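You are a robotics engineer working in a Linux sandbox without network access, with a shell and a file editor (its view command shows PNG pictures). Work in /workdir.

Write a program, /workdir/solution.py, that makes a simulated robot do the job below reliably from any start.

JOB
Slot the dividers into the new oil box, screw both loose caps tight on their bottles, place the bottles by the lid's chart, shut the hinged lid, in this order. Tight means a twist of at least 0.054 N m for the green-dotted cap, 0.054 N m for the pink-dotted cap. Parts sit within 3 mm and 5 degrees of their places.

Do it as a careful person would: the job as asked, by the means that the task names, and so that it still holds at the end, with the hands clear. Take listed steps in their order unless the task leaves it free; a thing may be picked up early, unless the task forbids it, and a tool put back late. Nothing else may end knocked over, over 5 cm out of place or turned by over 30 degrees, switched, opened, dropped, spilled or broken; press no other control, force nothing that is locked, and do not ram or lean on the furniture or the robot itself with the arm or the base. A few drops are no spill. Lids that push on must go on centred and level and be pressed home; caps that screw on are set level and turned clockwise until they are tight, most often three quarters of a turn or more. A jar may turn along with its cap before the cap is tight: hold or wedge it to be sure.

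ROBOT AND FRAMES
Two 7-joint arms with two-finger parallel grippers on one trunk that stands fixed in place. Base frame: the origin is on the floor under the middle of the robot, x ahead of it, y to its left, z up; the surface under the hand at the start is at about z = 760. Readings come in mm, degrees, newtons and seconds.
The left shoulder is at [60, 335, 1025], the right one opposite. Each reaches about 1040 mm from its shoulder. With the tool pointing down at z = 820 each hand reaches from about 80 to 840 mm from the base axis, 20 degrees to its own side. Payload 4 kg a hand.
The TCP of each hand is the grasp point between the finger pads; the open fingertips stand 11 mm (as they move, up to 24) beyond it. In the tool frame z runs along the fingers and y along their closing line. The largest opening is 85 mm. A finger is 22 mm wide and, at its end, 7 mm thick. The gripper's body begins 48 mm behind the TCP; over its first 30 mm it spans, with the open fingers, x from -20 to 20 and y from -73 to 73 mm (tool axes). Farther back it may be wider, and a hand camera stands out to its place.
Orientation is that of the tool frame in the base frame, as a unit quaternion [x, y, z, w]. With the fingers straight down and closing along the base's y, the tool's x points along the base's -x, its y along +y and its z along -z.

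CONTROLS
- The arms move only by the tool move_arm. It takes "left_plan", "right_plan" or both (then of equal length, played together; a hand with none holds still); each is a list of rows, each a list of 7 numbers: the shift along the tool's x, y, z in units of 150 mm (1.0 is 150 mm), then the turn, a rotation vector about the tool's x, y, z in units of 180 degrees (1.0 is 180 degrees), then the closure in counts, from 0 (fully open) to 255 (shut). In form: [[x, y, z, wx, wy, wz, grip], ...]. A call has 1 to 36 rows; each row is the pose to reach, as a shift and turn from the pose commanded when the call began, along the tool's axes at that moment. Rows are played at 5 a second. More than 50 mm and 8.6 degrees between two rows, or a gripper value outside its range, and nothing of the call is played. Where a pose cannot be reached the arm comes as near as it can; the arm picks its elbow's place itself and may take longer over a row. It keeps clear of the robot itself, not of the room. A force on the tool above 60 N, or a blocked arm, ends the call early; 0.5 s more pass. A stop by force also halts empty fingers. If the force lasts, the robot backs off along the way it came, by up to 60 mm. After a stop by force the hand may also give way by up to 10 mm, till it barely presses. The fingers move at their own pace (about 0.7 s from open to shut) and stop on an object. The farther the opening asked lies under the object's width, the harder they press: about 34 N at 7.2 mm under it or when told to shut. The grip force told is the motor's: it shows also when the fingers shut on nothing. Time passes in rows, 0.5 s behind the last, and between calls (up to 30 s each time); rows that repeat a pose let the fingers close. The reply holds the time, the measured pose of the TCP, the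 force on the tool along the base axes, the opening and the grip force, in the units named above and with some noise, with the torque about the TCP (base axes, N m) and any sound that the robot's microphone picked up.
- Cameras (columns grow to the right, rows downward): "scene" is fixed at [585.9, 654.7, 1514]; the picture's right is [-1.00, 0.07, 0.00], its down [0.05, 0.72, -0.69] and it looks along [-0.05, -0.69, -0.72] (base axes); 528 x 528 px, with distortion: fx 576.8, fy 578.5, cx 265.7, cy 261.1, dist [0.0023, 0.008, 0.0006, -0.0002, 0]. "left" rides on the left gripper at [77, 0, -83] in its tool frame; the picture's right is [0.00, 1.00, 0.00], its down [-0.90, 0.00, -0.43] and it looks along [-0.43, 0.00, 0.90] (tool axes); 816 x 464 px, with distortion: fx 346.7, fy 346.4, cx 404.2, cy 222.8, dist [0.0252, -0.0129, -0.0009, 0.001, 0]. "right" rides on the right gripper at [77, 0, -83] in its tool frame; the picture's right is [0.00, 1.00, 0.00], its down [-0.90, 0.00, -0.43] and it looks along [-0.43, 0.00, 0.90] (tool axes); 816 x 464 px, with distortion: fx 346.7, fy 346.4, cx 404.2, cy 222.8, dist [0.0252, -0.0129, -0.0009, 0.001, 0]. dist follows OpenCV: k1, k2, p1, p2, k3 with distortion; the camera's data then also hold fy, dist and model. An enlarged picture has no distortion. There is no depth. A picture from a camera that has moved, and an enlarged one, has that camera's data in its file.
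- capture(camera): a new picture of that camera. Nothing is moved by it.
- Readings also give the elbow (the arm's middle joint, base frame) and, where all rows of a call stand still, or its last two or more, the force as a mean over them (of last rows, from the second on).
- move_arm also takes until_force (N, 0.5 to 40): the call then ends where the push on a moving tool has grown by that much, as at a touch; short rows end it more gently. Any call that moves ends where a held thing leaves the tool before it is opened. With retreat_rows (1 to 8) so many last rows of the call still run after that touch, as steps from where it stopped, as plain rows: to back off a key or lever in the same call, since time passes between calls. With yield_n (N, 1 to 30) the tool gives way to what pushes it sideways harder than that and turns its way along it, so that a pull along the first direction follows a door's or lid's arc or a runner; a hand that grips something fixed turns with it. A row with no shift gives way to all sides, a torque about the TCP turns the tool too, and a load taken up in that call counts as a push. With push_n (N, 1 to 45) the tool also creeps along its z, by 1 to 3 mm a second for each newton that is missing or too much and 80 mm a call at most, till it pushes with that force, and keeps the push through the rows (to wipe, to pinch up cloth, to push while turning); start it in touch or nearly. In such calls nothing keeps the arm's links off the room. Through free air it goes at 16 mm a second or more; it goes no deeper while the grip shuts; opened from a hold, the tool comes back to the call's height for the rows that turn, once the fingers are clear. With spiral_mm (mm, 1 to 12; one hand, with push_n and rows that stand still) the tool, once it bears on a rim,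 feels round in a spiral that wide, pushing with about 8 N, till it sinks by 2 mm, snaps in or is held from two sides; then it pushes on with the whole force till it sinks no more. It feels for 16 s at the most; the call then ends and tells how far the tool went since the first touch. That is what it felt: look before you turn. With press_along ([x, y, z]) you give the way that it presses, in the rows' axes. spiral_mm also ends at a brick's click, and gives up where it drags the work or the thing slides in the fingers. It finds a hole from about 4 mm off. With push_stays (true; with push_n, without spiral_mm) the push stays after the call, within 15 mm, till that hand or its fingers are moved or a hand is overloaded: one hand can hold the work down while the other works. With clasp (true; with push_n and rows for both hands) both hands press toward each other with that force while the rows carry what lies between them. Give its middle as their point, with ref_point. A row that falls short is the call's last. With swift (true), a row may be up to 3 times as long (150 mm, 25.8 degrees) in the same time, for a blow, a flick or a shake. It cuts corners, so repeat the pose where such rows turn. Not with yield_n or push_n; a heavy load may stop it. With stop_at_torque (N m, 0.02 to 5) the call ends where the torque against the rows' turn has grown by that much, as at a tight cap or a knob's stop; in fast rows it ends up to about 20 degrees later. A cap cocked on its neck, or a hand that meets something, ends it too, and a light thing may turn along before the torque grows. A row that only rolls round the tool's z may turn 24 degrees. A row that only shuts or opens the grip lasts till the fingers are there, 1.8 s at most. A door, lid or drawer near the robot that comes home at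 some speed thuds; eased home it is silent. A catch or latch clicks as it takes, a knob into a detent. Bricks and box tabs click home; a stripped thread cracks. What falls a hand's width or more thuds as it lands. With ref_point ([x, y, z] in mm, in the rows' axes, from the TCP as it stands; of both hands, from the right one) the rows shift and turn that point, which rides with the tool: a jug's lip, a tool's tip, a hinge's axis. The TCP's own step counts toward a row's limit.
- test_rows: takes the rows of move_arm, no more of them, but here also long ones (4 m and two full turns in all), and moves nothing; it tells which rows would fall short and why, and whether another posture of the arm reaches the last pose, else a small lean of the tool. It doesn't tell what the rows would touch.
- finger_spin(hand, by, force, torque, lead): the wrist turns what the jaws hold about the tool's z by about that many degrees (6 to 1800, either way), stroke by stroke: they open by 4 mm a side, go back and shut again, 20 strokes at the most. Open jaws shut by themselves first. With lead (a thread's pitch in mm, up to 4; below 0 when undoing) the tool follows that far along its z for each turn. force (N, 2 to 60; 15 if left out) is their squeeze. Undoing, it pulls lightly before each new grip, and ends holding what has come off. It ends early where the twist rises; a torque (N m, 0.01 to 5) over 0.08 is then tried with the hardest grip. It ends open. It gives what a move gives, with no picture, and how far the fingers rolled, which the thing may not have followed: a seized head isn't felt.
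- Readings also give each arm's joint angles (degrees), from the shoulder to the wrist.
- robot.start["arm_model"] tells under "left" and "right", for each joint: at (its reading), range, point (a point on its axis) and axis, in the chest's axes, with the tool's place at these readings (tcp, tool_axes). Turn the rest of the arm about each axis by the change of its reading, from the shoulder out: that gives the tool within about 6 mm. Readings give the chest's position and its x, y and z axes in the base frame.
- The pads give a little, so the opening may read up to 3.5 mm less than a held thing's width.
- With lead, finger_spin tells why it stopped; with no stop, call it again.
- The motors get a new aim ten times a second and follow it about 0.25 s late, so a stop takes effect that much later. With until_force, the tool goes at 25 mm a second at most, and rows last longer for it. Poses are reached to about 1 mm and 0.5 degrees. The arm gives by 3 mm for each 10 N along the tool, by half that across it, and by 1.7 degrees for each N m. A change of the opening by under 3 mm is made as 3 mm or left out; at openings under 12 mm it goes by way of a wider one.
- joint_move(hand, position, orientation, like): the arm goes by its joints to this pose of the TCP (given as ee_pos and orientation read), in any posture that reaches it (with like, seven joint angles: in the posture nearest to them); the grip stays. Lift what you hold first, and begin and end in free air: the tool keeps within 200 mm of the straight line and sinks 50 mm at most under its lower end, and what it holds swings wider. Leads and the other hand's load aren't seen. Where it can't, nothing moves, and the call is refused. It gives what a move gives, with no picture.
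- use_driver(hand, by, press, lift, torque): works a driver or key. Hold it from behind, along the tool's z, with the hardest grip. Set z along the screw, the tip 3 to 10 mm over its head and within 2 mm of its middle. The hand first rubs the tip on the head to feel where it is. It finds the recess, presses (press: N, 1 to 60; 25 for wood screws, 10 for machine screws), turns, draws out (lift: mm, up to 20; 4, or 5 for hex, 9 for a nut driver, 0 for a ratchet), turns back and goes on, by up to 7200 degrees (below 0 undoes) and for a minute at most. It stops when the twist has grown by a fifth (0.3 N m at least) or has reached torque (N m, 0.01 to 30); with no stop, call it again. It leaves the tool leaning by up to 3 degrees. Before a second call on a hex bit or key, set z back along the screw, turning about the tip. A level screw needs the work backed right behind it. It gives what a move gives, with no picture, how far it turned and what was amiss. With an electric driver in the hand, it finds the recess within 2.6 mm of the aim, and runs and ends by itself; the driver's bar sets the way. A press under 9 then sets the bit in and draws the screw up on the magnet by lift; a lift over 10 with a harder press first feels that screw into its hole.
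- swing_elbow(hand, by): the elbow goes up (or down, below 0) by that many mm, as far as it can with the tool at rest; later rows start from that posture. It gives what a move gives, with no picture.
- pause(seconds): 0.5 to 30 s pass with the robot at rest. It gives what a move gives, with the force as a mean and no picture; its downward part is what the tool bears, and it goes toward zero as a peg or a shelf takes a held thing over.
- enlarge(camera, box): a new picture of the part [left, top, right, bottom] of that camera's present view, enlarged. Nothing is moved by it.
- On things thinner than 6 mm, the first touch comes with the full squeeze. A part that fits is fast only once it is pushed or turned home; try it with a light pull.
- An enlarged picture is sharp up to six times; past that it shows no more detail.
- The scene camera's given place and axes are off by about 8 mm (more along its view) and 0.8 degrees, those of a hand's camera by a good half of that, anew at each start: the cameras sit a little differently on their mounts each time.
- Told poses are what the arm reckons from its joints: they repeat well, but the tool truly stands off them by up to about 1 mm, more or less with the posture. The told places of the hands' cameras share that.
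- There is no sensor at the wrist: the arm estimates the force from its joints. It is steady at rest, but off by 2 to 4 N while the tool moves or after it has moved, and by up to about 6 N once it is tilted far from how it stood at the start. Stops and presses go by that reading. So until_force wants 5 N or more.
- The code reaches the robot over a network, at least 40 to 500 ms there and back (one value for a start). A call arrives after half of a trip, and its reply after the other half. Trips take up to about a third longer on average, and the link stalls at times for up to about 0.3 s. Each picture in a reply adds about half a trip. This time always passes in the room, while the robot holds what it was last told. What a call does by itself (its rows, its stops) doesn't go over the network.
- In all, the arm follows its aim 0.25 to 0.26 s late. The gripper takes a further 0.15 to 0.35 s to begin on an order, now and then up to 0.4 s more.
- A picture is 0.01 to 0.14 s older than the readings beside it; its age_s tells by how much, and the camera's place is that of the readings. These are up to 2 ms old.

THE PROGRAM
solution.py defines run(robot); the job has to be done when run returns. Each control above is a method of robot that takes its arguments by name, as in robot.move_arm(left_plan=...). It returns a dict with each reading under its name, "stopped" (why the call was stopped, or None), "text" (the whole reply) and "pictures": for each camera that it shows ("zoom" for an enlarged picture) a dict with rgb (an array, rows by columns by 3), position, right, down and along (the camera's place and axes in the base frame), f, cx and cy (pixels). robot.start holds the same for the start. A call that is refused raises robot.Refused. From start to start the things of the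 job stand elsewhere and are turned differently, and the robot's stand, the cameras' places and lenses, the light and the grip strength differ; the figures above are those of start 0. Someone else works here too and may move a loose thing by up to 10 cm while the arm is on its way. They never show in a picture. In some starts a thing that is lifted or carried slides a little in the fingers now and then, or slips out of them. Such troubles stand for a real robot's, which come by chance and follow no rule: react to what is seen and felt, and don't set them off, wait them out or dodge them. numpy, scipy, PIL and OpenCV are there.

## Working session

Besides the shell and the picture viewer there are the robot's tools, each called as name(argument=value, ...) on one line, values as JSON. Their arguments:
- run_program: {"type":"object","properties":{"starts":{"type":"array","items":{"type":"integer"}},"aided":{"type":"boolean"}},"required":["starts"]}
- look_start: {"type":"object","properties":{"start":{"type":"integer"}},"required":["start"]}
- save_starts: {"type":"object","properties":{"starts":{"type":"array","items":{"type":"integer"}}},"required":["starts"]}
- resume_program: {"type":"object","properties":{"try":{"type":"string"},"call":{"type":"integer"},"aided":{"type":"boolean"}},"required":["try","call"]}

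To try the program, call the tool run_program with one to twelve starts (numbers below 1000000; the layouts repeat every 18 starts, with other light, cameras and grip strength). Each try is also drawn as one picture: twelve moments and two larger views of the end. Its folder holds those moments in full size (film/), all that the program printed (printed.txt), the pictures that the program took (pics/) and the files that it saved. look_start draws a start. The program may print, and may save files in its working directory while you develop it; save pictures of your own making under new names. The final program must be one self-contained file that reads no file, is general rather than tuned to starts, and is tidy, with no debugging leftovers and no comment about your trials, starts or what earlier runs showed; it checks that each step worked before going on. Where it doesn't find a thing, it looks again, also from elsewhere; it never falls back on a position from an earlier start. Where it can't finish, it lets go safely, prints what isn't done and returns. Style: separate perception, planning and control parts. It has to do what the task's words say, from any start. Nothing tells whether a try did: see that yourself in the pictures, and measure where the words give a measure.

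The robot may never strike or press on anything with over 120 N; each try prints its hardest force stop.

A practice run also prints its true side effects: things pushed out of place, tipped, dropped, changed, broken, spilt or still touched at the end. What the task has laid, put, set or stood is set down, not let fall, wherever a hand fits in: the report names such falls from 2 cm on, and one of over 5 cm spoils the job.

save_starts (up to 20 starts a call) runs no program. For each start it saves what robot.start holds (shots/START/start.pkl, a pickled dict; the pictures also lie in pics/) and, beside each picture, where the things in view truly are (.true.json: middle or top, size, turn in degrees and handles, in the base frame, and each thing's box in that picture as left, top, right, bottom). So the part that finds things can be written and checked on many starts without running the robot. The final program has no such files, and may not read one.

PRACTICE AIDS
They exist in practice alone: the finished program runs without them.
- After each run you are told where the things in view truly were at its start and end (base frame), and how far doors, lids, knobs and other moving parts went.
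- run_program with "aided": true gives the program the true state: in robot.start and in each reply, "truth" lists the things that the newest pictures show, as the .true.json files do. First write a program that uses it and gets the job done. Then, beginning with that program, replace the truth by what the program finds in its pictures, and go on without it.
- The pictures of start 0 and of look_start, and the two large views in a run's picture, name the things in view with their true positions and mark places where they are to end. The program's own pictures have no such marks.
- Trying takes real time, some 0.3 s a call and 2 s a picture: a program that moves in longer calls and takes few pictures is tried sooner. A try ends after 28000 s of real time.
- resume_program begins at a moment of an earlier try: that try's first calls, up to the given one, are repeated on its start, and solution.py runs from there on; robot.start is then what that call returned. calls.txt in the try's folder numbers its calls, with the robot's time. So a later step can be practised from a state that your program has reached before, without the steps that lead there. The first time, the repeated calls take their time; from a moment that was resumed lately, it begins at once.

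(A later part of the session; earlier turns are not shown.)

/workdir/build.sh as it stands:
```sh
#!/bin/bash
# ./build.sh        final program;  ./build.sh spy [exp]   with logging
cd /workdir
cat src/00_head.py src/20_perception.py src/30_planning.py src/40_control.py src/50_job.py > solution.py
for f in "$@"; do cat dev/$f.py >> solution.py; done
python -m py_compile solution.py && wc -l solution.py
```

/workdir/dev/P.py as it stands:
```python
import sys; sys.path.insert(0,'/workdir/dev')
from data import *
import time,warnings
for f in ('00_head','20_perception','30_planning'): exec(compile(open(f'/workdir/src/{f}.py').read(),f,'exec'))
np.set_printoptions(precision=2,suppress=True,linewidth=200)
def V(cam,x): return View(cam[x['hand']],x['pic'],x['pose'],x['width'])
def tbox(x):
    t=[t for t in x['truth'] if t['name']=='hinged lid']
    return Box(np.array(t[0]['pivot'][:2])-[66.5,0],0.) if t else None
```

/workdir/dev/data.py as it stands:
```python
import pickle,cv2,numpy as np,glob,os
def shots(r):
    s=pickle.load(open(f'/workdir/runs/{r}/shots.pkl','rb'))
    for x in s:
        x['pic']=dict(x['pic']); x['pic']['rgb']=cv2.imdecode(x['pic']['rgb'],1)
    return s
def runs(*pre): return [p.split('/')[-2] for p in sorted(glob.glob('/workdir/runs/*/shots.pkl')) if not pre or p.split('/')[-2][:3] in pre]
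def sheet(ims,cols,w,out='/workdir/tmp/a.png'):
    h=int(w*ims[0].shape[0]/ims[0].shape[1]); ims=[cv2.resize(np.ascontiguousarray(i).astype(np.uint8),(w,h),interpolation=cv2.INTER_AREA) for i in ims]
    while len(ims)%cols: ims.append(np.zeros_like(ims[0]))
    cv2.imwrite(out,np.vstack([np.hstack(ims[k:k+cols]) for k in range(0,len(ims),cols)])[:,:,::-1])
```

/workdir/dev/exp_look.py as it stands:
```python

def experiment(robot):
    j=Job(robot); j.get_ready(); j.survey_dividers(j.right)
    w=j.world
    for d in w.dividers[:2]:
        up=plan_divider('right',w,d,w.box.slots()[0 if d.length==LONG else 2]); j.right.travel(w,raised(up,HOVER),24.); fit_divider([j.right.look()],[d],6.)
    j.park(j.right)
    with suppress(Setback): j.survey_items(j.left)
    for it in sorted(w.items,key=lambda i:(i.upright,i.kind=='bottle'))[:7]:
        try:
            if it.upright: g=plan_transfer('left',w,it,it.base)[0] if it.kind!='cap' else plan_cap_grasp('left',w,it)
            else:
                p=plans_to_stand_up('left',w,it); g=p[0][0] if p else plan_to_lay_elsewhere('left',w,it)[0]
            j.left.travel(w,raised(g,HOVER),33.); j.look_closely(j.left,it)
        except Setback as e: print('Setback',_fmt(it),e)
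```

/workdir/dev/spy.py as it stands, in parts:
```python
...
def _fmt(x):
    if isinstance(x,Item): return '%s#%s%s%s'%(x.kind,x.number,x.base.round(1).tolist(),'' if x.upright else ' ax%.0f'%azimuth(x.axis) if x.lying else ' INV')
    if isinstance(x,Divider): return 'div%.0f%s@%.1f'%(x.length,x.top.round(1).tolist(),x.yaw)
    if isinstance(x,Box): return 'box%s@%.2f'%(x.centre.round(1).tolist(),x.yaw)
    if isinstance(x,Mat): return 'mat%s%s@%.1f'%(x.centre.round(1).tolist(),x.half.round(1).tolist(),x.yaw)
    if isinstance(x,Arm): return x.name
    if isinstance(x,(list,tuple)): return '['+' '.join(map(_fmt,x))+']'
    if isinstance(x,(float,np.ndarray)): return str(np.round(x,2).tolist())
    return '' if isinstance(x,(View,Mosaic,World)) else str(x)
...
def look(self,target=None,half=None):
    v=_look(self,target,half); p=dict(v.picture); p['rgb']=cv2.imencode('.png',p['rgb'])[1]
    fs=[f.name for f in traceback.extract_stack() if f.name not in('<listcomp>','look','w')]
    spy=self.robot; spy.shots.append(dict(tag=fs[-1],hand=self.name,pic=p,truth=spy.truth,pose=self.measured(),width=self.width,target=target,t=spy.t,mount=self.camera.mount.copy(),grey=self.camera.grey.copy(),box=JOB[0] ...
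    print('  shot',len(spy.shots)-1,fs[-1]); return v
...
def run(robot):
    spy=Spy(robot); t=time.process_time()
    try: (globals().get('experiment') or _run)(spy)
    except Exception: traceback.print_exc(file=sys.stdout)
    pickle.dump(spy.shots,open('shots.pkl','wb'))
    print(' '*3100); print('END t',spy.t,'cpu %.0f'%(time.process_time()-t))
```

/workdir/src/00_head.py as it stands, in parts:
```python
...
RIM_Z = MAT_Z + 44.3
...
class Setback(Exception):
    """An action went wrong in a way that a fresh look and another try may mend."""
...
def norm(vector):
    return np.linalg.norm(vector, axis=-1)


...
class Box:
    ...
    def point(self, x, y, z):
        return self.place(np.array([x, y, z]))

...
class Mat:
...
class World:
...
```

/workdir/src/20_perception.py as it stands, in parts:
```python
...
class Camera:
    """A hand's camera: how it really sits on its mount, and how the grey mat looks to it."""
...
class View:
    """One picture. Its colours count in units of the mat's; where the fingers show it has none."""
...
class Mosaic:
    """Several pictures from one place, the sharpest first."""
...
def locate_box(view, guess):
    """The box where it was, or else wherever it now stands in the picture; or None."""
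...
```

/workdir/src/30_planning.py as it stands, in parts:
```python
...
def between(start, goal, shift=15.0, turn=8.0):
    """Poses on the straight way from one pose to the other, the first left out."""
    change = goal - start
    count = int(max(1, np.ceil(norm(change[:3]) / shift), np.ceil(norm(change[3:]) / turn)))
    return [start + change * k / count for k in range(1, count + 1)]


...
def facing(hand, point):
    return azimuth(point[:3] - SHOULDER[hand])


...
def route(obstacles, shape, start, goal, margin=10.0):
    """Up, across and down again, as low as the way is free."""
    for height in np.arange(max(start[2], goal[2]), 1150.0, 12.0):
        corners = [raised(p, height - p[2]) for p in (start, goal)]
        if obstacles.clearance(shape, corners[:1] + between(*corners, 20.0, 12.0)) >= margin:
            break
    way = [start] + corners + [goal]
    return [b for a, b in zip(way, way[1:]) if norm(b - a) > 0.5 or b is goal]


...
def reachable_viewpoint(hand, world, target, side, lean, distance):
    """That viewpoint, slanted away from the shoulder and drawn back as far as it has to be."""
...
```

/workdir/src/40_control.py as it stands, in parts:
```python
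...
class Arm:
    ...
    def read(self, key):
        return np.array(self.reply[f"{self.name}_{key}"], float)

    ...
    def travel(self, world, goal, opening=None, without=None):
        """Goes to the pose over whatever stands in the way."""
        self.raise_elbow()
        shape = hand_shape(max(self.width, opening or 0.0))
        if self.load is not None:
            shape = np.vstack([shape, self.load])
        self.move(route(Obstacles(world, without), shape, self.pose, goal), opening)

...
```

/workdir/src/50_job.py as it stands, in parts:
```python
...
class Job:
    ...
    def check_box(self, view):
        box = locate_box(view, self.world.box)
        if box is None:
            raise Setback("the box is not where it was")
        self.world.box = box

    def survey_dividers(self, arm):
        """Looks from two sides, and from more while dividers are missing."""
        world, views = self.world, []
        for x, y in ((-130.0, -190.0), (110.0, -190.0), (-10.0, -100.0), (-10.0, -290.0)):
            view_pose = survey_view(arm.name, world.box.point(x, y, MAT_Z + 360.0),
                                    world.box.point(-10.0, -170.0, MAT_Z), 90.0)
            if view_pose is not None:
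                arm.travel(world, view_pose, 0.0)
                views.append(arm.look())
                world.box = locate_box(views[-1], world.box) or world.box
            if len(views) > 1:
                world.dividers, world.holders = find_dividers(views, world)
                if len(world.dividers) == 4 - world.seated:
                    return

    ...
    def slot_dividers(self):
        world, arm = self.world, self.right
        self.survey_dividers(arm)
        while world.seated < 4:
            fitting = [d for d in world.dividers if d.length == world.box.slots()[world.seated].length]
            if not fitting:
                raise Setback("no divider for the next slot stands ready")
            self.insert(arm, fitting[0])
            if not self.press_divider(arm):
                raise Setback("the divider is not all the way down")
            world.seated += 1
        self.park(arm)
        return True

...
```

```bash
cd /workdir; python - <<'EOF'
s=open('src/30_planning.py').read()
s=s.replace('''    count = int(max(1, np.ceil(norm(change[:3]) / shift), np.ceil(norm(change[3:]) / turn)))
''','''    swing = np.hypot(abs(change[3]) + abs(change[5]), change[4])
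    count = int(max(1, np.ceil(norm(change[:3]) / shift), np.ceil(swing / turn)))
''')
s=s.replace("np.arange(max(start[2], goal[2]), 1150.0, 12.0):","max(start[2], goal[2]) + np.arange(0.0, 300.0, 12.0):")
open('src/30_planning.py','w').write(s)
s=open('src/50_job.py').read()
s=s.replace('''                views.append(arm.look())
                world.box = locate_box(views[-1], world.box) or world.box
''','''                views.append(arm.look())
''')
s=s.replace('''    def survey_dividers(self, arm):''','''    def look_at_box(self, arm):
        middle = self.world.box.point(0.0, 0.0, RIM_Z)
        for turn, distance in ((110.0, 330.0), (40.0, 400.0), (-60.0, 400.0)):
            view_pose = reachable_viewpoint(arm.name, self.world, middle, facing(arm.name, middle) + turn, 12.0, distance)
            if view_pose is not None:
                arm.travel(self.world, view_pose, 85.0)
                with suppress(Setback):
                    return self.check_box(arm.look())
        raise Setback("the box is not in sight")

    def survey_dividers(self, arm):''')
s=s.replace('''        self.survey_dividers(arm)
        while''','''        self.look_at_box(arm)
        self.survey_dividers(arm)
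        while''')
open('src/50_job.py','w').write(s)
EOF
sed -i 's/j.get_ready(); j.survey_dividers/j.get_ready(); j.look_at_box(j.right); j.survey_dividers/' dev/exp_look.py
sed -i 's/return str(np.round(x,2).tolist())/return str(np.round(np.asarray(x,float),2).tolist())/' dev/spy.py
sed -i "s/print(' '\*3100); //" dev/spy.py; cat >> dev/spy.py <<'EOF'
EOF
python - <<'EOF'
s=open('/workdir/dev/spy.py').read()
s=s.replace("    print('END t'","    print(' '*3100); print('END t'")
open('/workdir/dev/spy.py','w').write(s)
EOF
./build.sh spy exp_look
```

```text
1882 solution.py
```

run_program(starts=[198,199,203,206,207,213], aided=true)

```text
start 198: the program ran to its end; ended at 80 s after 34 calls; force stops 0; side effects: none; picture: runs/017_start198/film.png
truly, at the start (base frame, mm): long divider middle [660.0, -215.0, 785.0], turned -90.0 degrees; short divider middle [560.0, -215.0, 785.0], turned -90.0 degrees; long divider middle [610.0, -215.0, 785.0], turned -90.0 degrees; short divider middle [510.0, -215.0, 785.0], turned -90.0 degrees; patchouli oil bottle middle [600.0, 163.0, 799.0], turned -115.0 degrees; lime oil bottle middle [540.0, 105.0, 797.0], turned -78.0 degrees; clove oil bottle middle [660.0, 105.0, 799.0], turned -91.0 degrees; jasmine oil bottle middle [660.0, 221.0, 799.0], turned -104.0 degrees; chamomile oil bottle middle [608.0, 297.0, 773.0], turned -6.0 degrees; rose oil bottle middle [540.0, 159.0, 797.0], turned -80.0 degrees; pepper oil bottle middle [600.0, 101.0, 799.0], turned -93.0 degrees; mandarin oil bottle middle [544.0, 299.0, 772.0], turned 173.0 degrees; juniper oil bottle middle [660.0, 159.0, 799.0], turned -69.0 degrees; green-dotted cap middle [432.0, 130.0, 770.0], turned -97.0 degrees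; pink-dotted cap middle [495.0, 183.0, 778.0], turned -113.0 degrees; hinged lid middle [703.0, -20.0, 868.0], turned to 108.0 degrees (shut 0.0, open 108.0)
truly, at the end (base frame, mm): long divider middle [660.0, -215.0, 785.0], turned -90.0 degrees; short divider middle [560.0, -215.0, 785.0], turned -90.0 degrees; long divider middle [610.0, -215.0, 785.0], turned -90.0 degrees; short divider middle [510.0, -215.0, 785.0], turned -90.0 degrees; patchouli oil bottle middle [600.0, 163.0, 799.0], turned -115.0 degrees; lime oil bottle middle [540.0, 105.0, 797.0], turned -78.0 degrees; clove oil bottle middle [660.0, 105.0, 799.0], turned -91.0 degrees; jasmine oil bottle middle [660.0, 221.0, 799.0], turned -104.0 degrees; chamomile oil bottle middle [608.0, 297.0, 773.0], turned -6.0 degrees; rose oil bottle middle [540.0, 159.0, 797.0], turned -80.0 degrees; pepper oil bottle middle [600.0, 101.0, 799.0], turned -93.0 degrees; mandarin oil bottle middle [544.0, 299.0, 772.0], turned 173.0 degrees; juniper oil bottle middle [660.0, 159.0, 799.0], turned -69.0 degrees; green-dotted cap middle [432.0, 130.0, 770.0], turned -97.0 degrees; pink-dotted cap middle [495.0, 183.0, 778.0], turned -113.0 degrees; hinged lid middle [703.0, -20.0, 868.0], turned to 108.0 degrees (shut 0.0, open 108.0)
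truly, parts that move: hinged lid turns from 0 (shut) to 108 (open) degrees: 108 at the start, 108 to 108 on the way, 108 at the end
                                                                                                                                                                                                                                                                                                                                                                                                                                                                                                                                                                                                                                                                                                                                                                                                                                                                                                                                                                                                                                                                                                                                                                                                                                                                                                                                                                                                                                                                                                                                                                                                                                                                                                                                                                                                                                                                                                                                                                                                                                                                                                                                                                                                                                                                                                                                                          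                                                                                                                                                                                                                        
END t 78.8 cpu 6

start 199: the program ran to its end; ended at 227 s after 81 calls; force stops 0; side effects: none; picture: runs/017_start199/film.png
truly, at the start (base frame, mm): long divider middle [560.0, -265.0, 785.0], turned -90.0 degrees; short divider middle [460.0, -265.0, 785.0], turned -90.0 degrees; long divider middle [510.0, -265.0, 785.0], turned -90.0 degrees; short divider middle [410.0, -265.0, 785.0], turned -90.0 degrees; patchouli oil bottle middle [500.0, 113.0, 799.0], turned -115.0 degrees; lime oil bottle middle [440.0, 55.0, 797.0], turned -78.0 degrees; clove oil bottle middle [560.0, 55.0, 799.0], turned -91.0 degrees; jasmine oil bottle middle [560.0, 171.0, 799.0], turned -104.0 degrees; chamomile oil bottle middle [541.0, 253.0, 772.0], turned -177.0 degrees; rose oil bottle middle [402.0, 100.0, 797.0], turned -25.0 degrees; pepper oil bottle middle [500.0, 51.0, 799.0], turned -93.0 degrees; mandarin oil bottle middle [462.0, 203.0, 799.0], turned -41.0 degrees; juniper oil bottle middle [560.0, 109.0, 799.0], turned -69.0 degrees; green-dotted cap middle [384.0, 12.0, 778.0], turned -172.0 degrees; pink-dotted cap middle [352.0, 105.0, 778.0], turned -176.0 degrees; hinged lid middle [603.0, -70.0, 868.0], turned to 108.0 degrees (shut 0.0, open 108.0)
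truly, at the end (base frame, mm): long divider middle [560.0, -265.0, 785.0], turned -90.0 degrees; short divider middle [460.0, -265.0, 785.0], turned -90.0 degrees; long divider middle [510.0, -265.0, 785.0], turned -90.0 degrees; short divider middle [410.0, -265.0, 785.0], turned -90.0 degrees; patchouli oil bottle middle [500.0, 113.0, 799.0], turned -115.0 degrees; lime oil bottle middle [440.0, 55.0, 797.0], turned -78.0 degrees; clove oil bottle middle [560.0, 55.0, 799.0], turned -91.0 degrees; jasmine oil bottle middle [560.0, 171.0, 799.0], turned -104.0 degrees; chamomile oil bottle middle [541.0, 253.0, 772.0], turned -177.0 degrees; rose oil bottle middle [402.0, 100.0, 797.0], turned -25.0 degrees; pepper oil bottle middle [500.0, 51.0, 799.0], turned -93.0 degrees; mandarin oil bottle middle [462.0, 203.0, 799.0], turned -41.0 degrees; juniper oil bottle middle [560.0, 109.0, 799.0], turned -69.0 degrees; green-dotted cap middle [384.0, 12.0, 778.0], turned -172.0 degrees; pink-dotted cap middle [352.0, 105.0, 778.0], turned -176.0 degrees; hinged lid middle [603.0, -70.0, 868.0], turned to 108.0 degrees (shut 0.0, open 108.0)
truly, parts that move: hinged lid turns from 0 (shut) to 108 (open) degrees: 108 at the start, 108 to 108 on the way, 108 at the end
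                                                                                                                                                                                                                                                                                                                                                                                                                                                                                                                                                                                                                                                                                                                                                                                                                                                                                                                                                                                                                                                                                                                                                                                                                                                                                                                                                                                                                                                                                                                                                                                                                                                                                                                                                                                                                                                                                                                                                                                                                                                                                                                                                                                                                                                                                                                                                                                                                                                                                                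                                                                                
END t 226.2 cpu 83

start 203: the program ran to its end; ended at 62 s after 33 calls; force stops 0; side effects: none; picture: runs/017_start203/film.png
truly, at the start (base frame, mm): long divider middle [710.0, -165.0, 785.0], turned -90.0 degrees; short divider middle [610.0, -165.0, 785.0], turned -90.0 degrees; long divider middle [660.0, -165.0, 785.0], turned -90.0 degrees; short divider middle [560.0, -165.0, 785.0], turned -90.0 degrees; patchouli oil bottle middle [650.0, 213.0, 799.0], turned -115.0 degrees; lime oil bottle middle [587.0, 140.0, 797.0], turned -163.0 degrees; clove oil bottle middle [710.0, 155.0, 799.0], turned -91.0 degrees; jasmine oil bottle middle [730.0, 343.0, 772.0], turned -1.0 degrees; chamomile oil bottle middle [651.0, 298.0, 799.0], turned -112.0 degrees; rose oil bottle middle [590.0, 209.0, 797.0], turned -80.0 degrees; pepper oil bottle middle [637.0, 171.0, 799.0], turned -1.0 degrees; mandarin oil bottle middle [567.0, 303.0, 799.0], turned 28.0 degrees; juniper oil bottle middle [704.0, 223.0, 799.0], turned -116.0 degrees; green-dotted cap middle [504.0, 127.0, 778.0], turned -27.0 degrees; pink-dotted cap middle [475.0, 236.0, 770.0], turned 88.0 degrees; hinged lid middle [753.0, 30.0, 868.0], turned to 108.0 degrees (shut 0.0, open 108.0)
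truly, at the end (base frame, mm): long divider middle [710.0, -165.0, 785.0], turned -90.0 degrees; short divider middle [610.0, -165.0, 785.0], turned -90.0 degrees; long divider middle [660.0, -165.0, 785.0], turned -90.0 degrees; short divider middle [560.0, -165.0, 785.0], turned -90.0 degrees; patchouli oil bottle middle [650.0, 213.0, 799.0], turned -115.0 degrees; lime oil bottle middle [587.0, 140.0, 797.0], turned -163.0 degrees; clove oil bottle middle [710.0, 155.0, 799.0], turned -91.0 degrees; jasmine oil bottle middle [730.0, 343.0, 772.0], turned -1.0 degrees; chamomile oil bottle middle [651.0, 298.0, 799.0], turned -112.0 degrees; rose oil bottle middle [590.0, 209.0, 797.0], turned -80.0 degrees; pepper oil bottle middle [637.0, 171.0, 799.0], turned -1.0 degrees; mandarin oil bottle middle [567.0, 303.0, 799.0], turned 28.0 degrees; juniper oil bottle middle [704.0, 223.0, 799.0], turned -116.0 degrees; green-dotted cap middle [504.0, 127.0, 778.0], turned -27.0 degrees; pink-dotted cap middle [475.0, 236.0, 770.0], turned 88.0 degrees; hinged lid middle [753.0, 30.0, 868.0], turned to 108.0 degrees (shut 0.0, open 108.0)
truly, parts that move: hinged lid turns from 0 (shut) to 108 (open) degrees: 108 at the start, 108 to 108 on the way, 108 at the end
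                                                                                                                                                                                                                                                                                                                                                                                                                                                                                                                                                                                                                                                                                                                                                                                                                                                                                                                                                                                                                                                                                                                                                                                                                                                                                                                                                                                                                                                                                                                                                                                                                                                                                                                                                                                                                                                                                                                                                                                                                                                                                                                                                                                                                                                                                                                                                                                                                                                                                                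                                                                                  
END t 62.2 cpu 4

start 206: the program ran to its end; ended at 127 s after 69 calls; force stops 0; side effects: none; picture: runs/017_start206/film.png
truly, at the start (base frame, mm): long divider middle [660.0, -165.0, 785.0], turned -90.0 degrees; short divider middle [560.0, -165.0, 785.0], turned -90.0 degrees; long divider middle [610.0, -165.0, 785.0], turned -90.0 degrees; short divider middle [510.0, -165.0, 785.0], turned -90.0 degrees; patchouli oil bottle middle [600.0, 213.0, 799.0], turned -115.0 degrees; lime oil bottle middle [507.0, 133.0, 797.0], turned -120.0 degrees; clove oil bottle middle [660.0, 155.0, 799.0], turned -91.0 degrees; jasmine oil bottle middle [660.0, 271.0, 799.0], turned -104.0 degrees; chamomile oil bottle middle [600.0, 267.0, 799.0], turned -67.0 degrees; rose oil bottle middle [526.0, 198.0, 797.0], turned 158.0 degrees; pepper oil bottle middle [616.0, 160.0, 799.0], turned -99.0 degrees; mandarin oil bottle middle [540.0, 271.0, 799.0], turned -106.0 degrees; juniper oil bottle middle [685.0, 221.0, 799.0], turned -139.0 degrees; green-dotted cap middle [491.0, 73.0, 778.0], turned -90.0 degrees; pink-dotted cap middle [432.0, 198.0, 770.0], turned -96.0 degrees; hinged lid middle [703.0, 30.0, 868.0], turned to 108.0 degrees (shut 0.0, open 108.0)
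truly, at the end (base frame, mm): long divider middle [660.0, -165.0, 785.0], turned -90.0 degrees; short divider middle [560.0, -165.0, 785.0], turned -90.0 degrees; long divider middle [610.0, -165.0, 785.0], turned -90.0 degrees; short divider middle [510.0, -165.0, 785.0], turned -90.0 degrees; patchouli oil bottle middle [600.0, 213.0, 799.0], turned -115.0 degrees; lime oil bottle middle [507.0, 133.0, 797.0], turned -120.0 degrees; clove oil bottle middle [660.0, 155.0, 799.0], turned -91.0 degrees; jasmine oil bottle middle [660.0, 271.0, 799.0], turned -104.0 degrees; chamomile oil bottle middle [600.0, 267.0, 799.0], turned -67.0 degrees; rose oil bottle middle [526.0, 198.0, 797.0], turned 158.0 degrees; pepper oil bottle middle [616.0, 160.0, 799.0], turned -99.0 degrees; mandarin oil bottle middle [540.0, 271.0, 799.0], turned -106.0 degrees; juniper oil bottle middle [685.0, 221.0, 799.0], turned -139.0 degrees; green-dotted cap middle [491.0, 73.0, 778.0], turned -90.0 degrees; pink-dotted cap middle [432.0, 198.0, 770.0], turned -96.0 degrees; hinged lid middle [703.0, 30.0, 868.0], turned to 108.0 degrees (shut 0.0, open 108.0)
truly, parts that move: hinged lid turns from 0 (shut) to 108 (open) degrees: 108 at the start, 108 to 108 on the way, 108 at the end
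                                                                                                                                                                                                                                                                                                                                                                                                                                                                                                                                                                                                                                                                                                                                                                                                                                                                                                                                                                                                                                                                                                                                                                                                                                                                                                                                                                                                                                                                                                                                                                                                                                                                                                                                                                                                                                                                                                                                                                                                                                                                                                                                                                                                                                                                                                                                                                                                                                                                                                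                                                                                
END t 126.9 cpu 21

start 207: the program ran to its end; ended at 41 s after 20 calls; force stops 0; side effects: none; picture: runs/017_start207/film.png
truly, at the start (base frame, mm): long divider middle [560.0, -65.0, 785.0], turned -90.0 degrees; short divider middle [460.0, -65.0, 785.0], turned -90.0 degrees; long divider middle [510.0, -65.0, 785.0], turned -90.0 degrees; short divider middle [410.0, -65.0, 785.0], turned -90.0 degrees; patchouli oil bottle middle [500.0, 313.0, 799.0], turned -115.0 degrees; lime oil bottle middle [427.0, 243.0, 797.0], turned 29.0 degrees; clove oil bottle middle [560.0, 255.0, 799.0], turned -91.0 degrees; jasmine oil bottle middle [554.0, 440.0, 772.0], turned 179.0 degrees; chamomile oil bottle middle [531.0, 359.0, 799.0], turned -168.0 degrees; rose oil bottle middle [440.0, 309.0, 797.0], turned -80.0 degrees; pepper oil bottle middle [494.0, 221.0, 799.0], turned -82.0 degrees; mandarin oil bottle middle [442.0, 440.0, 772.0], turned -180.0 degrees; juniper oil bottle middle [571.0, 306.0, 799.0], turned 45.0 degrees; green-dotted cap middle [326.0, 264.0, 770.0], turned -80.0 degrees; pink-dotted cap middle [383.0, 309.0, 778.0], turned -90.0 degrees; hinged lid middle [603.0, 130.0, 868.0], turned to 108.0 degrees (shut 0.0, open 108.0)
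truly, at the end (base frame, mm): long divider middle [560.0, -65.0, 785.0], turned -90.0 degrees; short divider middle [460.0, -65.0, 785.0], turned -90.0 degrees; long divider middle [510.0, -65.0, 785.0], turned -90.0 degrees; short divider middle [410.0, -65.0, 785.0], turned -90.0 degrees; patchouli oil bottle middle [500.0, 313.0, 799.0], turned -115.0 degrees; lime oil bottle middle [427.0, 243.0, 797.0], turned 29.0 degrees; clove oil bottle middle [560.0, 255.0, 799.0], turned -91.0 degrees; jasmine oil bottle middle [554.0, 440.0, 772.0], turned 179.0 degrees; chamomile oil bottle middle [531.0, 359.0, 799.0], turned -168.0 degrees; rose oil bottle middle [440.0, 309.0, 797.0], turned -80.0 degrees; pepper oil bottle middle [494.0, 221.0, 799.0], turned -82.0 degrees; mandarin oil bottle middle [442.0, 440.0, 772.0], turned -180.0 degrees; juniper oil bottle middle [571.0, 306.0, 799.0], turned 45.0 degrees; green-dotted cap middle [326.0, 264.0, 770.0], turned -80.0 degrees; pink-dotted cap middle [383.0, 309.0, 778.0], turned -90.0 degrees; hinged lid middle [603.0, 130.0, 868.0], turned to 108.0 degrees (shut 0.0, open 108.0)
truly, parts that move: hinged lid turns from 0 (shut) to 108 (open) degrees: 108 at the start, 108 to 108 on the way, 108 at the end
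                                                                                                                                                                                                                                                                                                                                                                                                                                                                                                                                                                                                                                                                                                                                                                                                                                                                                                                                                                                                                                                                                                                                                                                                                                                                                                                                                                                                                                                                                                                                                                                                                                                                                                                                                                                                                                                                                                                                                                                                                                                                                                                                                                                                                                                                                                                                                                                                                                                                                                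                                                                                  
END t 41.2 cpu 4

start 213: the program ran to its end; ended at 269 s after 89 calls; force stops 0; side effects: none; picture: runs/017_start213/film.png
truly, at the start (base frame, mm): long divider middle [610.0, -215.0, 785.0], turned -90.0 degrees; short divider middle [510.0, -215.0, 785.0], turned -90.0 degrees; long divider middle [560.0, -215.0, 785.0], turned -90.0 degrees; short divider middle [460.0, -215.0, 785.0], turned -90.0 degrees; patchouli oil bottle middle [550.0, 163.0, 799.0], turned -115.0 degrees; lime oil bottle middle [490.0, 105.0, 797.0], turned -78.0 degrees; clove oil bottle middle [609.0, 85.0, 799.0], turned -1.0 degrees; jasmine oil bottle middle [607.0, 297.0, 790.0], turned -179.0 degrees; chamomile oil bottle middle [556.0, 304.0, 790.0], turned 178.0 degrees; rose oil bottle middle [490.0, 159.0, 797.0], turned -80.0 degrees; pepper oil bottle middle [550.0, 101.0, 799.0], turned -93.0 degrees; mandarin oil bottle middle [449.0, 227.0, 799.0], turned -150.0 degrees; juniper oil bottle middle [617.0, 179.0, 799.0], turned 21.0 degrees; green-dotted cap middle [375.0, 88.0, 770.0], turned 80.0 degrees; pink-dotted cap middle [433.0, 159.0, 778.0], turned -90.0 degrees; hinged lid middle [653.0, -20.0, 868.0], turned to 108.0 degrees (shut 0.0, open 108.0)
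truly, at the end (base frame, mm): long divider middle [610.0, -215.0, 785.0], turned -90.0 degrees; short divider middle [510.0, -215.0, 785.0], turned -90.0 degrees; long divider middle [560.0, -215.0, 785.0], turned -90.0 degrees; short divider middle [460.0, -215.0, 785.0], turned -90.0 degrees; patchouli oil bottle middle [550.0, 163.0, 799.0], turned -115.0 degrees; lime oil bottle middle [490.0, 105.0, 797.0], turned -78.0 degrees; clove oil bottle middle [609.0, 85.0, 799.0], turned -1.0 degrees; jasmine oil bottle middle [607.0, 297.0, 790.0], turned -179.0 degrees; chamomile oil bottle middle [556.0, 304.0, 790.0], turned 178.0 degrees; rose oil bottle middle [490.0, 159.0, 797.0], turned -80.0 degrees; pepper oil bottle middle [550.0, 101.0, 799.0], turned -93.0 degrees; mandarin oil bottle middle [449.0, 227.0, 799.0], turned -150.0 degrees; juniper oil bottle middle [617.0, 179.0, 799.0], turned 21.0 degrees; green-dotted cap middle [375.0, 88.0, 770.0], turned 80.0 degrees; pink-dotted cap middle [433.0, 159.0, 778.0], turned -90.0 degrees; hinged lid middle [653.0, -20.0, 868.0], turned to 108.0 degrees (shut 0.0, open 108.0)
truly, parts that move: hinged lid turns from 0 (shut) to 108 (open) degrees: 108 at the start, 108 to 108 on the way, 108 at the end
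                                                                                                                                                                                                                                                                                                                                                                                                                                                                                                                                                                                                                                                                                                                                                                                                                                                                                                                                                                                                                                                                                                                                                                                                                                                                                                                                                                                                                                                                                                                                                                                                                                                                                                                                                                                                                                                                                                                                                                                                                                                                                                                                                                                                                                                                                                                                                                                                                                                                                                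                                                                               
END t 268.9 cpu 130
```

```bash
cd /workdir; for r in runs/017*; do echo $r; grep -E '^(=>|Setb|Refu|[A-Za-z]*Error|.*Setback:)' $r/printed.txt | grep -vE 'read_chart \[|fit_divider div|find_mat mat|find_items' | sed 's/, /,/g' | cut -c1-420; done; grep -B3 Traceback runs/017_start198/printed.txt | cut -c1-200; grep -B3 Traceback runs/017_start207/printed.txt | cut -c1-200
```

```text
runs/017_start198
=> calibrate [right 6 [1.88,-3.75,-1.59,-0.61,0.34,-0.14] [131.85,134.44,129.13] box[590.0,-20.5]@-0.13]
=> calibrate [left 6 [-3.26,1.36,3.82,0.12,0.05,-0.65] [125.15,133.0,136.78] box[588.0,-21.1]@-0.09]
Refused: row 1 steps farther than a row can; nothing moved
runs/017_start199
=> calibrate [right 6 [-4.87,-1.9,4.07,0.44,0.33,0.24] [97.3,109.23,116.67] box[490.4,-69.5]@0.08]
=> calibrate [left 6 [-2.43,1.32,5.51,-0.26,-0.43,-0.03] [100.61,105.89,110.39] box[488.9,-70.1]@-0.11]
=> locate_box box[490.1,-70.1]@0.02 0.0s
=> find_dividers [[div122[560.6,-264.7,801.0]@90.0 div122[510.0,-264.7,801.0]@90.0 div113[461.4,-265.0,801.0]@90.0 div113[411.2,-264.9,801.0]@90.5] [div80[559.9,-265.0,801.0]@90.0 div80[510.9,-265.0,801.0]@90.0 div80[461.4,-265.0,801.0]@90.0 div80[412.9,-265.5,801.0]@90.0]] 0.5s
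=> locate_box box[488.2,-69.6]@-0.11 0.0s
=> locate_box box[488.1,-67.9]@-0.06 0.0s
=> name_items [bottle#0[558.1,109.6,769.0] bottle#1[461.1,202.6,769.0] bottle#2[498.6,51.9,769.0] bottle#4[542.0,221.5,772.5] ax93 bottle#6[558.1,55.6,769.0] bottle#8[498.6,113.4,769.0] cap#None[360.4,107.9,779.5] ax-168 cap#7[383.4,12.4,769.0] open#3[401.4,100.1,769.0] open#7[439.1,55.4,769.0]] 0.0s
=> locate_box None 1.8s
=> name_items [bottle#0[558.1,108.4,769.0] bottle#1[461.1,201.9,769.0] bottle#2[498.6,50.6,769.0] bottle#4[542.0,221.0,772.5] ax93 bottle#6[558.4,54.6,769.0] bottle#8[498.6,112.4,769.0] cap#None[358.1,99.3,779.5] ax140 cap#7[383.4,12.4,769.0] open#3[401.4,99.9,769.0] open#7[439.1,55.1,769.0]] 0.0s
=> name_items [bottle#0[558.1,108.4,769.0] bottle#1[461.1,201.9,769.0] bottle#2[498.6,50.6,769.0] bottle#4[542.0,221.0,772.5] ax93 bottle#6[558.4,54.6,769.0] bottle#8[498.6,112.4,769.0] cap#None[358.1,99.3,779.5] ax140 cap#7[383.4,12.4,769.0] open#3[401.4,99.9,769.0] open#7[439.1,55.1,769.0]] 0.0s
=> locate_box box[488.7,-68.1]@-0.11 0.0s
=> name_items [bottle#0[558.2,108.6,769.0] bottle#1[461.4,202.4,769.0] bottle#2[498.7,51.4,769.0] bottle#5[558.4,170.9,769.0] bottle#6[558.2,55.6,769.0] bottle#8[498.7,113.1,769.0] cap#None[539.4,264.6,770.5] ax93 cap#None[606.4,-98.9,779.5] ax-92 cap#None[360.9,106.5,779.5] ax-174 cap#7[383.2,12.6,769.0] open#3[401.4,100.1,769.0] open#7[439.2,55.4,769.0]] 0.0s
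=> locate_box box[488.3,-70.2]@-0.43 0.0s
=> name_items [bottle#0[558.3,108.6,769.0] bottle#1[461.3,202.1,769.0] bottle#2[498.8,50.6,769.0] bottle#4[542.2,221.2,772.5] ax93 bottle#5[558.3,170.8,769.0] bottle#6[558.6,54.8,769.0] bottle#8[499.1,112.6,769.0] cap#None[606.3,-98.4,779.5] ax-92 cap#None[360.8,105.1,779.5] ax177 cap#7[383.3,12.3,769.0] open#3[401.6,99.8,769.0] open#7[439.3,55.1,769.0]] 0.0s
Setback cap#None[606.3,-98.4,779.5] ax-92 no way to stand the thing up
=> look_closely cap#None[357.6,104.1,779.5] ax168
=> look_closely bottle#4[542.0,221.4,772.5] ax93
=> look_closely open#7[439.8,54.6,769.0]
=> look_closely open#3[401.3,98.6,769.0]
=> look_closely cap#7[383.3,11.3,769.0]
=> look_closely bottle#8[499.6,111.8,769.0]
runs/017_start203
=> calibrate [right 6 [-6.19,-0.66,8.05,-0.74,0.38,0.27] [116.47,120.18,115.41] box[639.6,29.6]@-0.06]
=> calibrate [left 6 [6.35,1.96,-3.18,-0.11,0.0,-0.27] [129.05,134.93,132.73] box[638.1,30.2]@0.14]
Refused: row 1 steps farther than a row can; nothing moved
runs/017_start206
=> calibrate [right 6 [-2.28,-0.17,2.42,0.04,0.23,0.36] [73.85,83.52,80.41] box[588.9,29.7]@-0.21]
=> calibrate [left 6 [-8.22,-2.32,6.81,-0.13,0.27,-0.44] [90.93,100.08,97.35] box[591.1,30.2]@0.19]
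=> locate_box box[588.7,30.2]@-0.14 0.0s
=> fit_divider None 0.1s
=> fit_divider None 0.1s
=> find_dividers [[div113[559.2,-165.1,801.0]@89.5 div113[509.1,-164.7,801.0]@89.5] [div80[659.4,-165.8,801.0]@90.0 div80[610.9,-165.3,801.0]@90.0 div80[559.9,-164.8,801.0]@90.0 div80[510.4,-164.3,801.0]@90.0]] 0.5s
=> fit_divider None 0.2s
=> find_dividers [[div122[658.7,-164.8,801.0]@89.5 div113[559.9,-164.7,801.0]@90.5 div113[509.6,-164.8,801.0]@90.0] [div80[659.4,-165.8,801.0]@90.0 div80[610.4,-165.3,801.0]@90.0 div80[559.9,-165.3,801.0]@90.0 div80[510.9,-164.8,801.0]@90.0]] 0.7s
=> fit_divider None 0.2s
=> fit_divider None 0.3s
=> fit_divider None 0.2s
=> find_dividers [[div113[509.6,-164.8,801.0]@89.5] [div80[658.9,-165.3,801.0]@90.0 div80[609.9,-164.8,801.0]@90.0 div80[559.9,-165.3,801.0]@90.0 div80[510.9,-164.8,801.0]@90.0]] 1.1s
=> locate_box box[591.3,31.7]@0.17 0.0s
=> locate_box box[591.7,32.5]@0.10 0.0s
=> name_items [bottle#0[686.0,222.0,769.0] bottle#1[541.5,271.2,769.0] bottle#2[617.5,160.5,769.0] bottle#4[601.2,267.5,769.0] bottle#5[661.2,271.5,769.0] bottle#6[661.5,155.7,769.0] bottle#8[601.5,213.5,769.0] cap#None[443.4,197.3,770.5] ax174 cap#7[493.2,73.7,769.0] open#3[528.0,198.2,769.0] open#7[509.2,133.5,769.0]] 0.0s
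Setback cap#None[443.4,197.3,770.5] ax174 no way to stand the thing up
=> look_closely open#3[526.5,197.7,769.0]
=> look_closely open#7[508.0,132.7,769.0]
=> look_closely cap#7[491.5,73.2,769.0]
=> look_closely bottle#4[600.7,267.0,769.0]
=> look_closely bottle#0[686.0,221.5,769.0]
=> look_closely bottle#8[600.5,213.2,769.0]
runs/017_start207
=> calibrate [right 6 [2.32,-2.23,6.67,-0.34,-0.34,-0.14] [117.15,118.72,114.28] box[490.6,128.7]@-0.07]
<run_path>.Setback: a pose is out of reach
runs/017_start213
=> calibrate [right 6 [2.5,5.38,-6.92,-0.38,0.31,0.12] [91.67,98.48,101.35] box[538.6,-20.3]@-0.15]
=> calibrate [left 6 [6.24,-1.28,8.02,-0.11,0.48,0.15] [104.86,117.07,123.38] box[540.8,-20.8]@-0.13]
=> locate_box box[537.6,-19.6]@-0.03 0.0s
=> fit_divider None 0.1s
=> fit_divider None 0.1s
=> find_dividers [[div113[507.5,-214.2,801.0]@90.0 div113[458.6,-214.2,801.0]@90.5] [div80[608.1,-214.8,801.0]@90.0 div80[558.1,-214.8,801.0]@90.0 div80[508.1,-214.8,801.0]@90.0 div80[459.6,-214.8,801.0]@90.0]] 0.5s
=> fit_divider None 0.2s
=> fit_divider None 0.2s
=> find_dividers [[div122[607.6,-213.9,801.0]@89.0 div113[458.6,-214.3,801.0]@90.5] [div80[607.5,-215.2,801.0]@89.0 div80[558.1,-215.3,801.0]@90.0 div80[508.5,-214.8,801.0]@89.2 div80[459.6,-215.3,801.0]@90.0]] 0.8s
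=> fit_divider None 0.2s
=> fit_divider None 0.2s
=> fit_divider None 0.2s
=> find_dividers [[div113[458.6,-214.3,801.0]@90.5] [div80[607.1,-214.3,801.0]@90.0 div80[558.1,-214.3,801.0]@90.0 div80[508.6,-214.3,801.0]@90.0 div80[459.6,-214.3,801.0]@90.0]] 1.0s
=> locate_box box[541.0,-19.7]@-0.12 0.0s
=> locate_box box[540.4,-18.7]@-0.10 0.0s
=> name_items [bottle#0[617.7,178.6,769.0] bottle#1[450.7,226.6,769.0] bottle#2[551.4,100.1,769.0] bottle#4[557.7,302.8,760.0] bottle#6[610.2,84.1,769.0] bottle#8[551.7,162.1,769.0] cap#None[386.4,87.4,770.5] ax176 open#3[491.7,158.3,769.0] open#7[491.7,104.6,769.0]] 0.0s
=> locate_box None 1.7s
=> name_items [bottle#0[617.7,178.3,769.0] bottle#1[450.7,226.3,769.0] bottle#2[550.9,100.8,769.0] bottle#4[557.7,302.6,760.0] bottle#6[609.7,84.6,769.0] bottle#8[551.2,162.3,769.0] cap#None[385.4,88.2,770.5] ax174 open#3[491.4,158.3,769.0] open#7[491.7,104.6,769.0]] 0.0s
=> locate_box box[540.4,-18.1]@-0.17 0.0s
=> name_items [bottle#0[617.6,178.4,769.0] bottle#1[450.6,226.4,769.0] bottle#2[550.6,100.9,769.0] bottle#4[557.6,302.9,760.0] bottle#5[607.9,296.4,760.0] bottle#6[609.6,84.7,769.0] bottle#8[550.9,162.7,769.0] cap#None[385.6,88.8,770.5] ax174 open#3[491.4,158.9,769.0] open#7[491.1,105.4,769.0]] 0.0s
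=> locate_box box[540.9,-19.3]@-0.05 0.0s
=> name_items [bottle#0[617.7,178.5,769.0] bottle#1[450.7,226.5,769.0] bottle#2[550.9,100.7,769.0] bottle#4[557.7,302.7,760.0] bottle#5[608.2,296.2,760.0] bottle#6[609.7,84.7,769.0] bottle#8[551.2,162.5,769.0] cap#None[385.9,88.6,770.5] ax174 open#3[491.9,158.5,769.0] open#7[491.7,104.7,769.0]] 0.0s
=> locate_box box[540.8,-21.7]@-0.09 0.0s
=> name_items [bottle#0[618.3,178.1,769.0] bottle#1[450.8,226.3,769.0] bottle#2[551.3,100.3,769.0] bottle#4[557.8,302.8,760.0] bottle#5[608.0,296.3,760.0] bottle#6[610.0,84.3,769.0] bottle#8[551.3,162.3,769.0] cap#None[385.8,88.3,770.5] ax168 open#3[491.8,158.3,769.0] open#7[491.8,104.6,769.0]] 0.0s
=> look_closely cap#None[384.7,86.5,770.5] ax174
=> look_closely open#3[491.3,157.6,769.0]
=> look_closely open#7[491.0,103.6,769.0]
=> look_closely bottle#0[618.3,178.1,769.0]
=> look_closely bottle#8[550.8,162.1,769.0]
=> look_closely bottle#2[551.5,98.8,769.0]
Setback bottle#4[557.8,302.8,760.0] the thing is not where it was
  shot 13 calibrate
=> calibrate [left 6 [-3.26, 1.36, 3.82, 0.12, 0.05, -0.65] [125.15, 133.0, 136.78] box[588.0, -21.1]@-0.09]
  l 33 move 22  [551.8, -25.2, 999.5] -30 -13 -0 F [0.2, -0.7, 0.9] w 85.3 0 J [35, 62, -1, 14, 0, 117, -6] t 78.8 
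Traceback (most recent call last):
Traceback (most recent call last):
```

```bash
cd /workdir; grep -E '^  [lr] ' runs/017_start207/printed.txt | sed 's/F \[[^]]*\]//; s/, /,/g' | cut -c1-150; echo; grep -E '^  l ' runs/017_start199/printed.txt | sed 's/F \[[^]]*\]//; s/, /,/g' | cut -c1-170 | head -40; python -c "
import pickle; s=pickle.load(open('shots/0/start.pkl','rb')); m=s['arm_model']['left']
print(m.keys() if isinstance(m,dict) else m)
for k,v in m.items(): print(k,v)"
```

```text
  l 1 move 22  [497.6,453.3,1052.5] -8 0 -0  w 85.1 0 J [132,-25,135,81,17,81,10] t 5.0 
  l 2 move 1  [500.2,460.0,1049.9] 0 -0 0  w 85.1 0 J [134,-25,138,81,16,81,4] t 6.0 
  r 3 move 2  [500.1,-39.2,1120.3] -180 0 -0  w 0.0 23 J [23,33,-23,50,12,99,139] t 7.5 
  r 5 move 6  [469.7,35.0,974.1] -173 0 0  w 84.8 0 J [29,38,-25,69,16,76,134] t 11.8 
  r 7 move 5  [434.8,197.2,968.2] -173 -6 -6  w 84.8 0 J [46,46,-22,55,18,74,123] t 13.9 
  r 9 move 15  [499.7,113.7,910.7] 97 15 0  w 84.8 0 J [33,44,-11,69,-6,59,59] t 17.9 
  r 11 move 16  [498.3,190.7,1037.3] 7 15 0  w 84.8 0 J [60,48,18,38,-3,85,-43] t 22.1 
  r 13 move 15  [430.6,104.4,928.5] -83 -0 0  w 84.8 0 J [64,42,30,70,-21,73,-118] t 26.1 
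  r 15 move 5  [523.2,81.3,906.4] -83 -19 26  w 84.8 0 J [63,34,32,101,-49,23,-87] t 28.3 
  r 17 move 19  [499.6,-459.6,1051.4] 0 0 -0  w 84.8 0 J [0,21,24,80,-9,80,25] t 34.5 
  l 18 move 23  [477.0,50.9,1048.0] -158 -0 -0  w 85.1 0 J [176,-47,97,72,47,97,90] t 39.4 
  l 19 move 2  [476.8,43.3,1018.8] -161 -0 0  w 85.1 0 J [175,-50,96,76,50,93,90] t 40.3 
  l 20 move 2  [477.3,41.4,1007.0] -162 -0 1  w 85.1 0 J [175,-51,96,78,51,92,90] t 41.2 

  l 1 move 22  [497.7,445.3,1050.8] -8 -0 -0  w 85.1 0 J [-7,20,12,81,-4,79,27] t 5.1 
  l 2 move 1  [499.8,459.7,1050.5] 0 0 0  w 85.1 0 J [-7,20,14,81,-5,79,21] t 6.1 
  l 19 move 21  [451.5,-104.0,1049.4] -167 0 -0  w 85.1 0 J [38,43,-27,47,18,94,110] t 45.2 
  l 20 move 4  [446.6,-156.4,974.6] 177 -0 -0  w 85.1 0 J [41,50,-29,47,22,87,121] t 46.7 
  l 22 move 5  [455.8,22.8,974.3] 176 -0 -0  w 85.1 0 J [18,33,-33,80,18,72,131] t 49.0 
  l 24 move 14  [490.9,-53.4,909.5] -93 15 -0  w 85.1 0 J [26,38,-15,81,-4,53,58] t 53.0 
  l 26 move 16  [500.7,-10.3,1037.9] -3 15 -0  w 85.1 0 J [51,26,13,76,3,66,-38] t 57.5 
  l 28 move 19  [512.8,-20.7,906.4] 87 -19 -26  w 85.1 0 J [49,28,15,110,-30,13,-101] t 62.5 
  l 30 move 6  [422.2,-47.3,929.0] 87 -0 0  w 85.1 0 J [54,35,14,81,-9,65,-126] t 65.0 
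  l 32 move 22  [463.3,-75.0,999.9] -69 -17 0  w 85.1 0 J [45,55,-14,30,17,112,19] t 70.8 
  l 33 move 14  [491.2,-92.0,1001.0] -170 -28 -0  w 85.1 0 J [43,36,-26,74,45,70,92] t 74.4 
  l 35 move 21  [499.0,384.6,1050.4] -23 -4 0  w 85.1 0 J [-3,21,5,80,0,83,30] t 80.0 
  l 36 move 4  [500.0,460.8,1050.0] -0 0 0  w 85.1 0 J [-10,21,11,80,-4,79,20] t 81.5 
  l 48 move 16  [403.2,-34.4,1141.6] 0 13 4  w 0.0 20 J [48,23,-10,62,17,92,-57] t 105.4 
  l 52 move 8  [463.3,195.1,1152.5] -0 3 -3  w 0.0 20 J [15,13,-3,72,-1,91,-18] t 109.1 
  l 56 move 13  [340.0,52.4,1139.1] 90 15 -8  w 0.0 20 J [57,16,2,73,14,99,-143] t 121.1 
  l 60 move 15  [481.0,101.6,1156.1] 0 -0 -0  w 0.0 20 J [25,24,-6,56,2,100,-30] t 150.6 
  l 64 move 8  [354.7,-146.9,1135.8] -0 20 8  w 0.0 19 J [68,35,-4,45,25,100,-69] t 172.7 
  l 68 move 19  [353.1,53.3,1135.1] -145 5 2  w 32.7 0 J [17,14,-30,76,2,90,98] t 201.1 
  l 69 move 12  [352.0,105.6,840.5] 177 -0 -0  w 32.7 0 J [16,29,-28,117,22,39,124] t 204.4 
  l 71 move 16  [538.3,291.1,832.4] -87 45 -0  w 32.7 0 J [-35,51,-23,95,-32,54,128] t 210.4 
  l 73 move 13  [439.2,54.9,879.6] -30 0 0  w 32.7 0 J [63,36,42,98,-28,57,19] t 215.7 
  l 75 move 3  [401.2,99.4,880.5] -30 0 0  w 32.7 0 J [64,30,43,109,-26,51,22] t 218.5 
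  l 77 move 5  [383.4,12.0,840.4] 0 0 0  w 32.7 0 J [75,40,47,103,-36,53,-12] t 220.9 
  l 79 swin 0 {'hand': 'left','by': 31.75418532918411} [383.5,12.3,840.5] 0 0 0  w 32.7 0 J [60,35,23,103,-18,46,-28] t 224.2 
  l 80 move 6  [499.2,113.3,882.1] -30 -0 0  w 32.7 0 J [36,34,16,92,-10,55,13] t 226.2 
dict_keys(['at', 'range', 'point', 'axis', 'slides', 'tcp', 'tool_axes'])
at [4.33, 9.74, -19.64, 75.43, 3.31, 95.43, 156.59]
range [[-175.0, 175.0], [-126.0, 126.0], [-175.0, 175.0], [2.0, 145.0], [-175.0, 175.0], [-117.0, 117.0], [-175.0, 175.0]]
point [[60.0, 330.0, -128.4], [60.4, 335.4, 0.0], [96.4, 339.0, 207.3], [129.3, 330.5, 415.1], [317.2, 242.3, 435.0], [413.9, 200.2, 444.9], [413.7, 200.2, 277.5]]
axis [[0.0, 0.0, -1.0], [0.0754, 0.9972, 0.0], [0.1687, -0.0128, 0.9856], [0.4014, 0.9141, -0.0569], [0.9137, -0.3954, 0.0938], [0.3971, 0.9178, 0.0006], [-0.0005, 0.0008, -1.0]]
slides [False, False, False, False, False, False, False]
tcp [413.7, 200.3, 135.4]
tool_axes [[-1.0, -0.0002, 0.0005], [-0.0002, 1.0, 0.0008], [-0.0005, 0.0008, -1.0]]
```

```bash
cd /workdir/dev; cat >> P.py <<'EOF'
def W(x):
    c=Camera(); c.mount,c.grey=x['mount'].copy(),x['grey'].copy(); return View(c,x['pic'],x['pose'],x['width'])
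def world_of(x): return World(Box(*x['box']),Mat(**x['mat']))
def mosaics(s,i,n=2): return [Mosaic([W(s[i+3*k+1]),W(s[i+3*k+2]),W(s[i+3*k])]) for k in range(n)]
EOF
python - <<'EOF'
from P import *
a=shots('017_start199'); b=shots('017_start213')
i=[k for k,x in enumerate(a) if x['tag']=='survey_items'][0]; j=[k for k,x in enumerate(b) if x['tag']=='survey_items'][0]; d=[k for k,x in enumerate(b) if x['tag']=='survey_dividers']
sheet([x['pic']['rgb'] for x in (a[i+1],a[i+2],a[i+4],a[i+5],b[j+1],b[j+4],b[d[0]],b[d[1]])],2,816)
EOF
```

```text
(no output)
```

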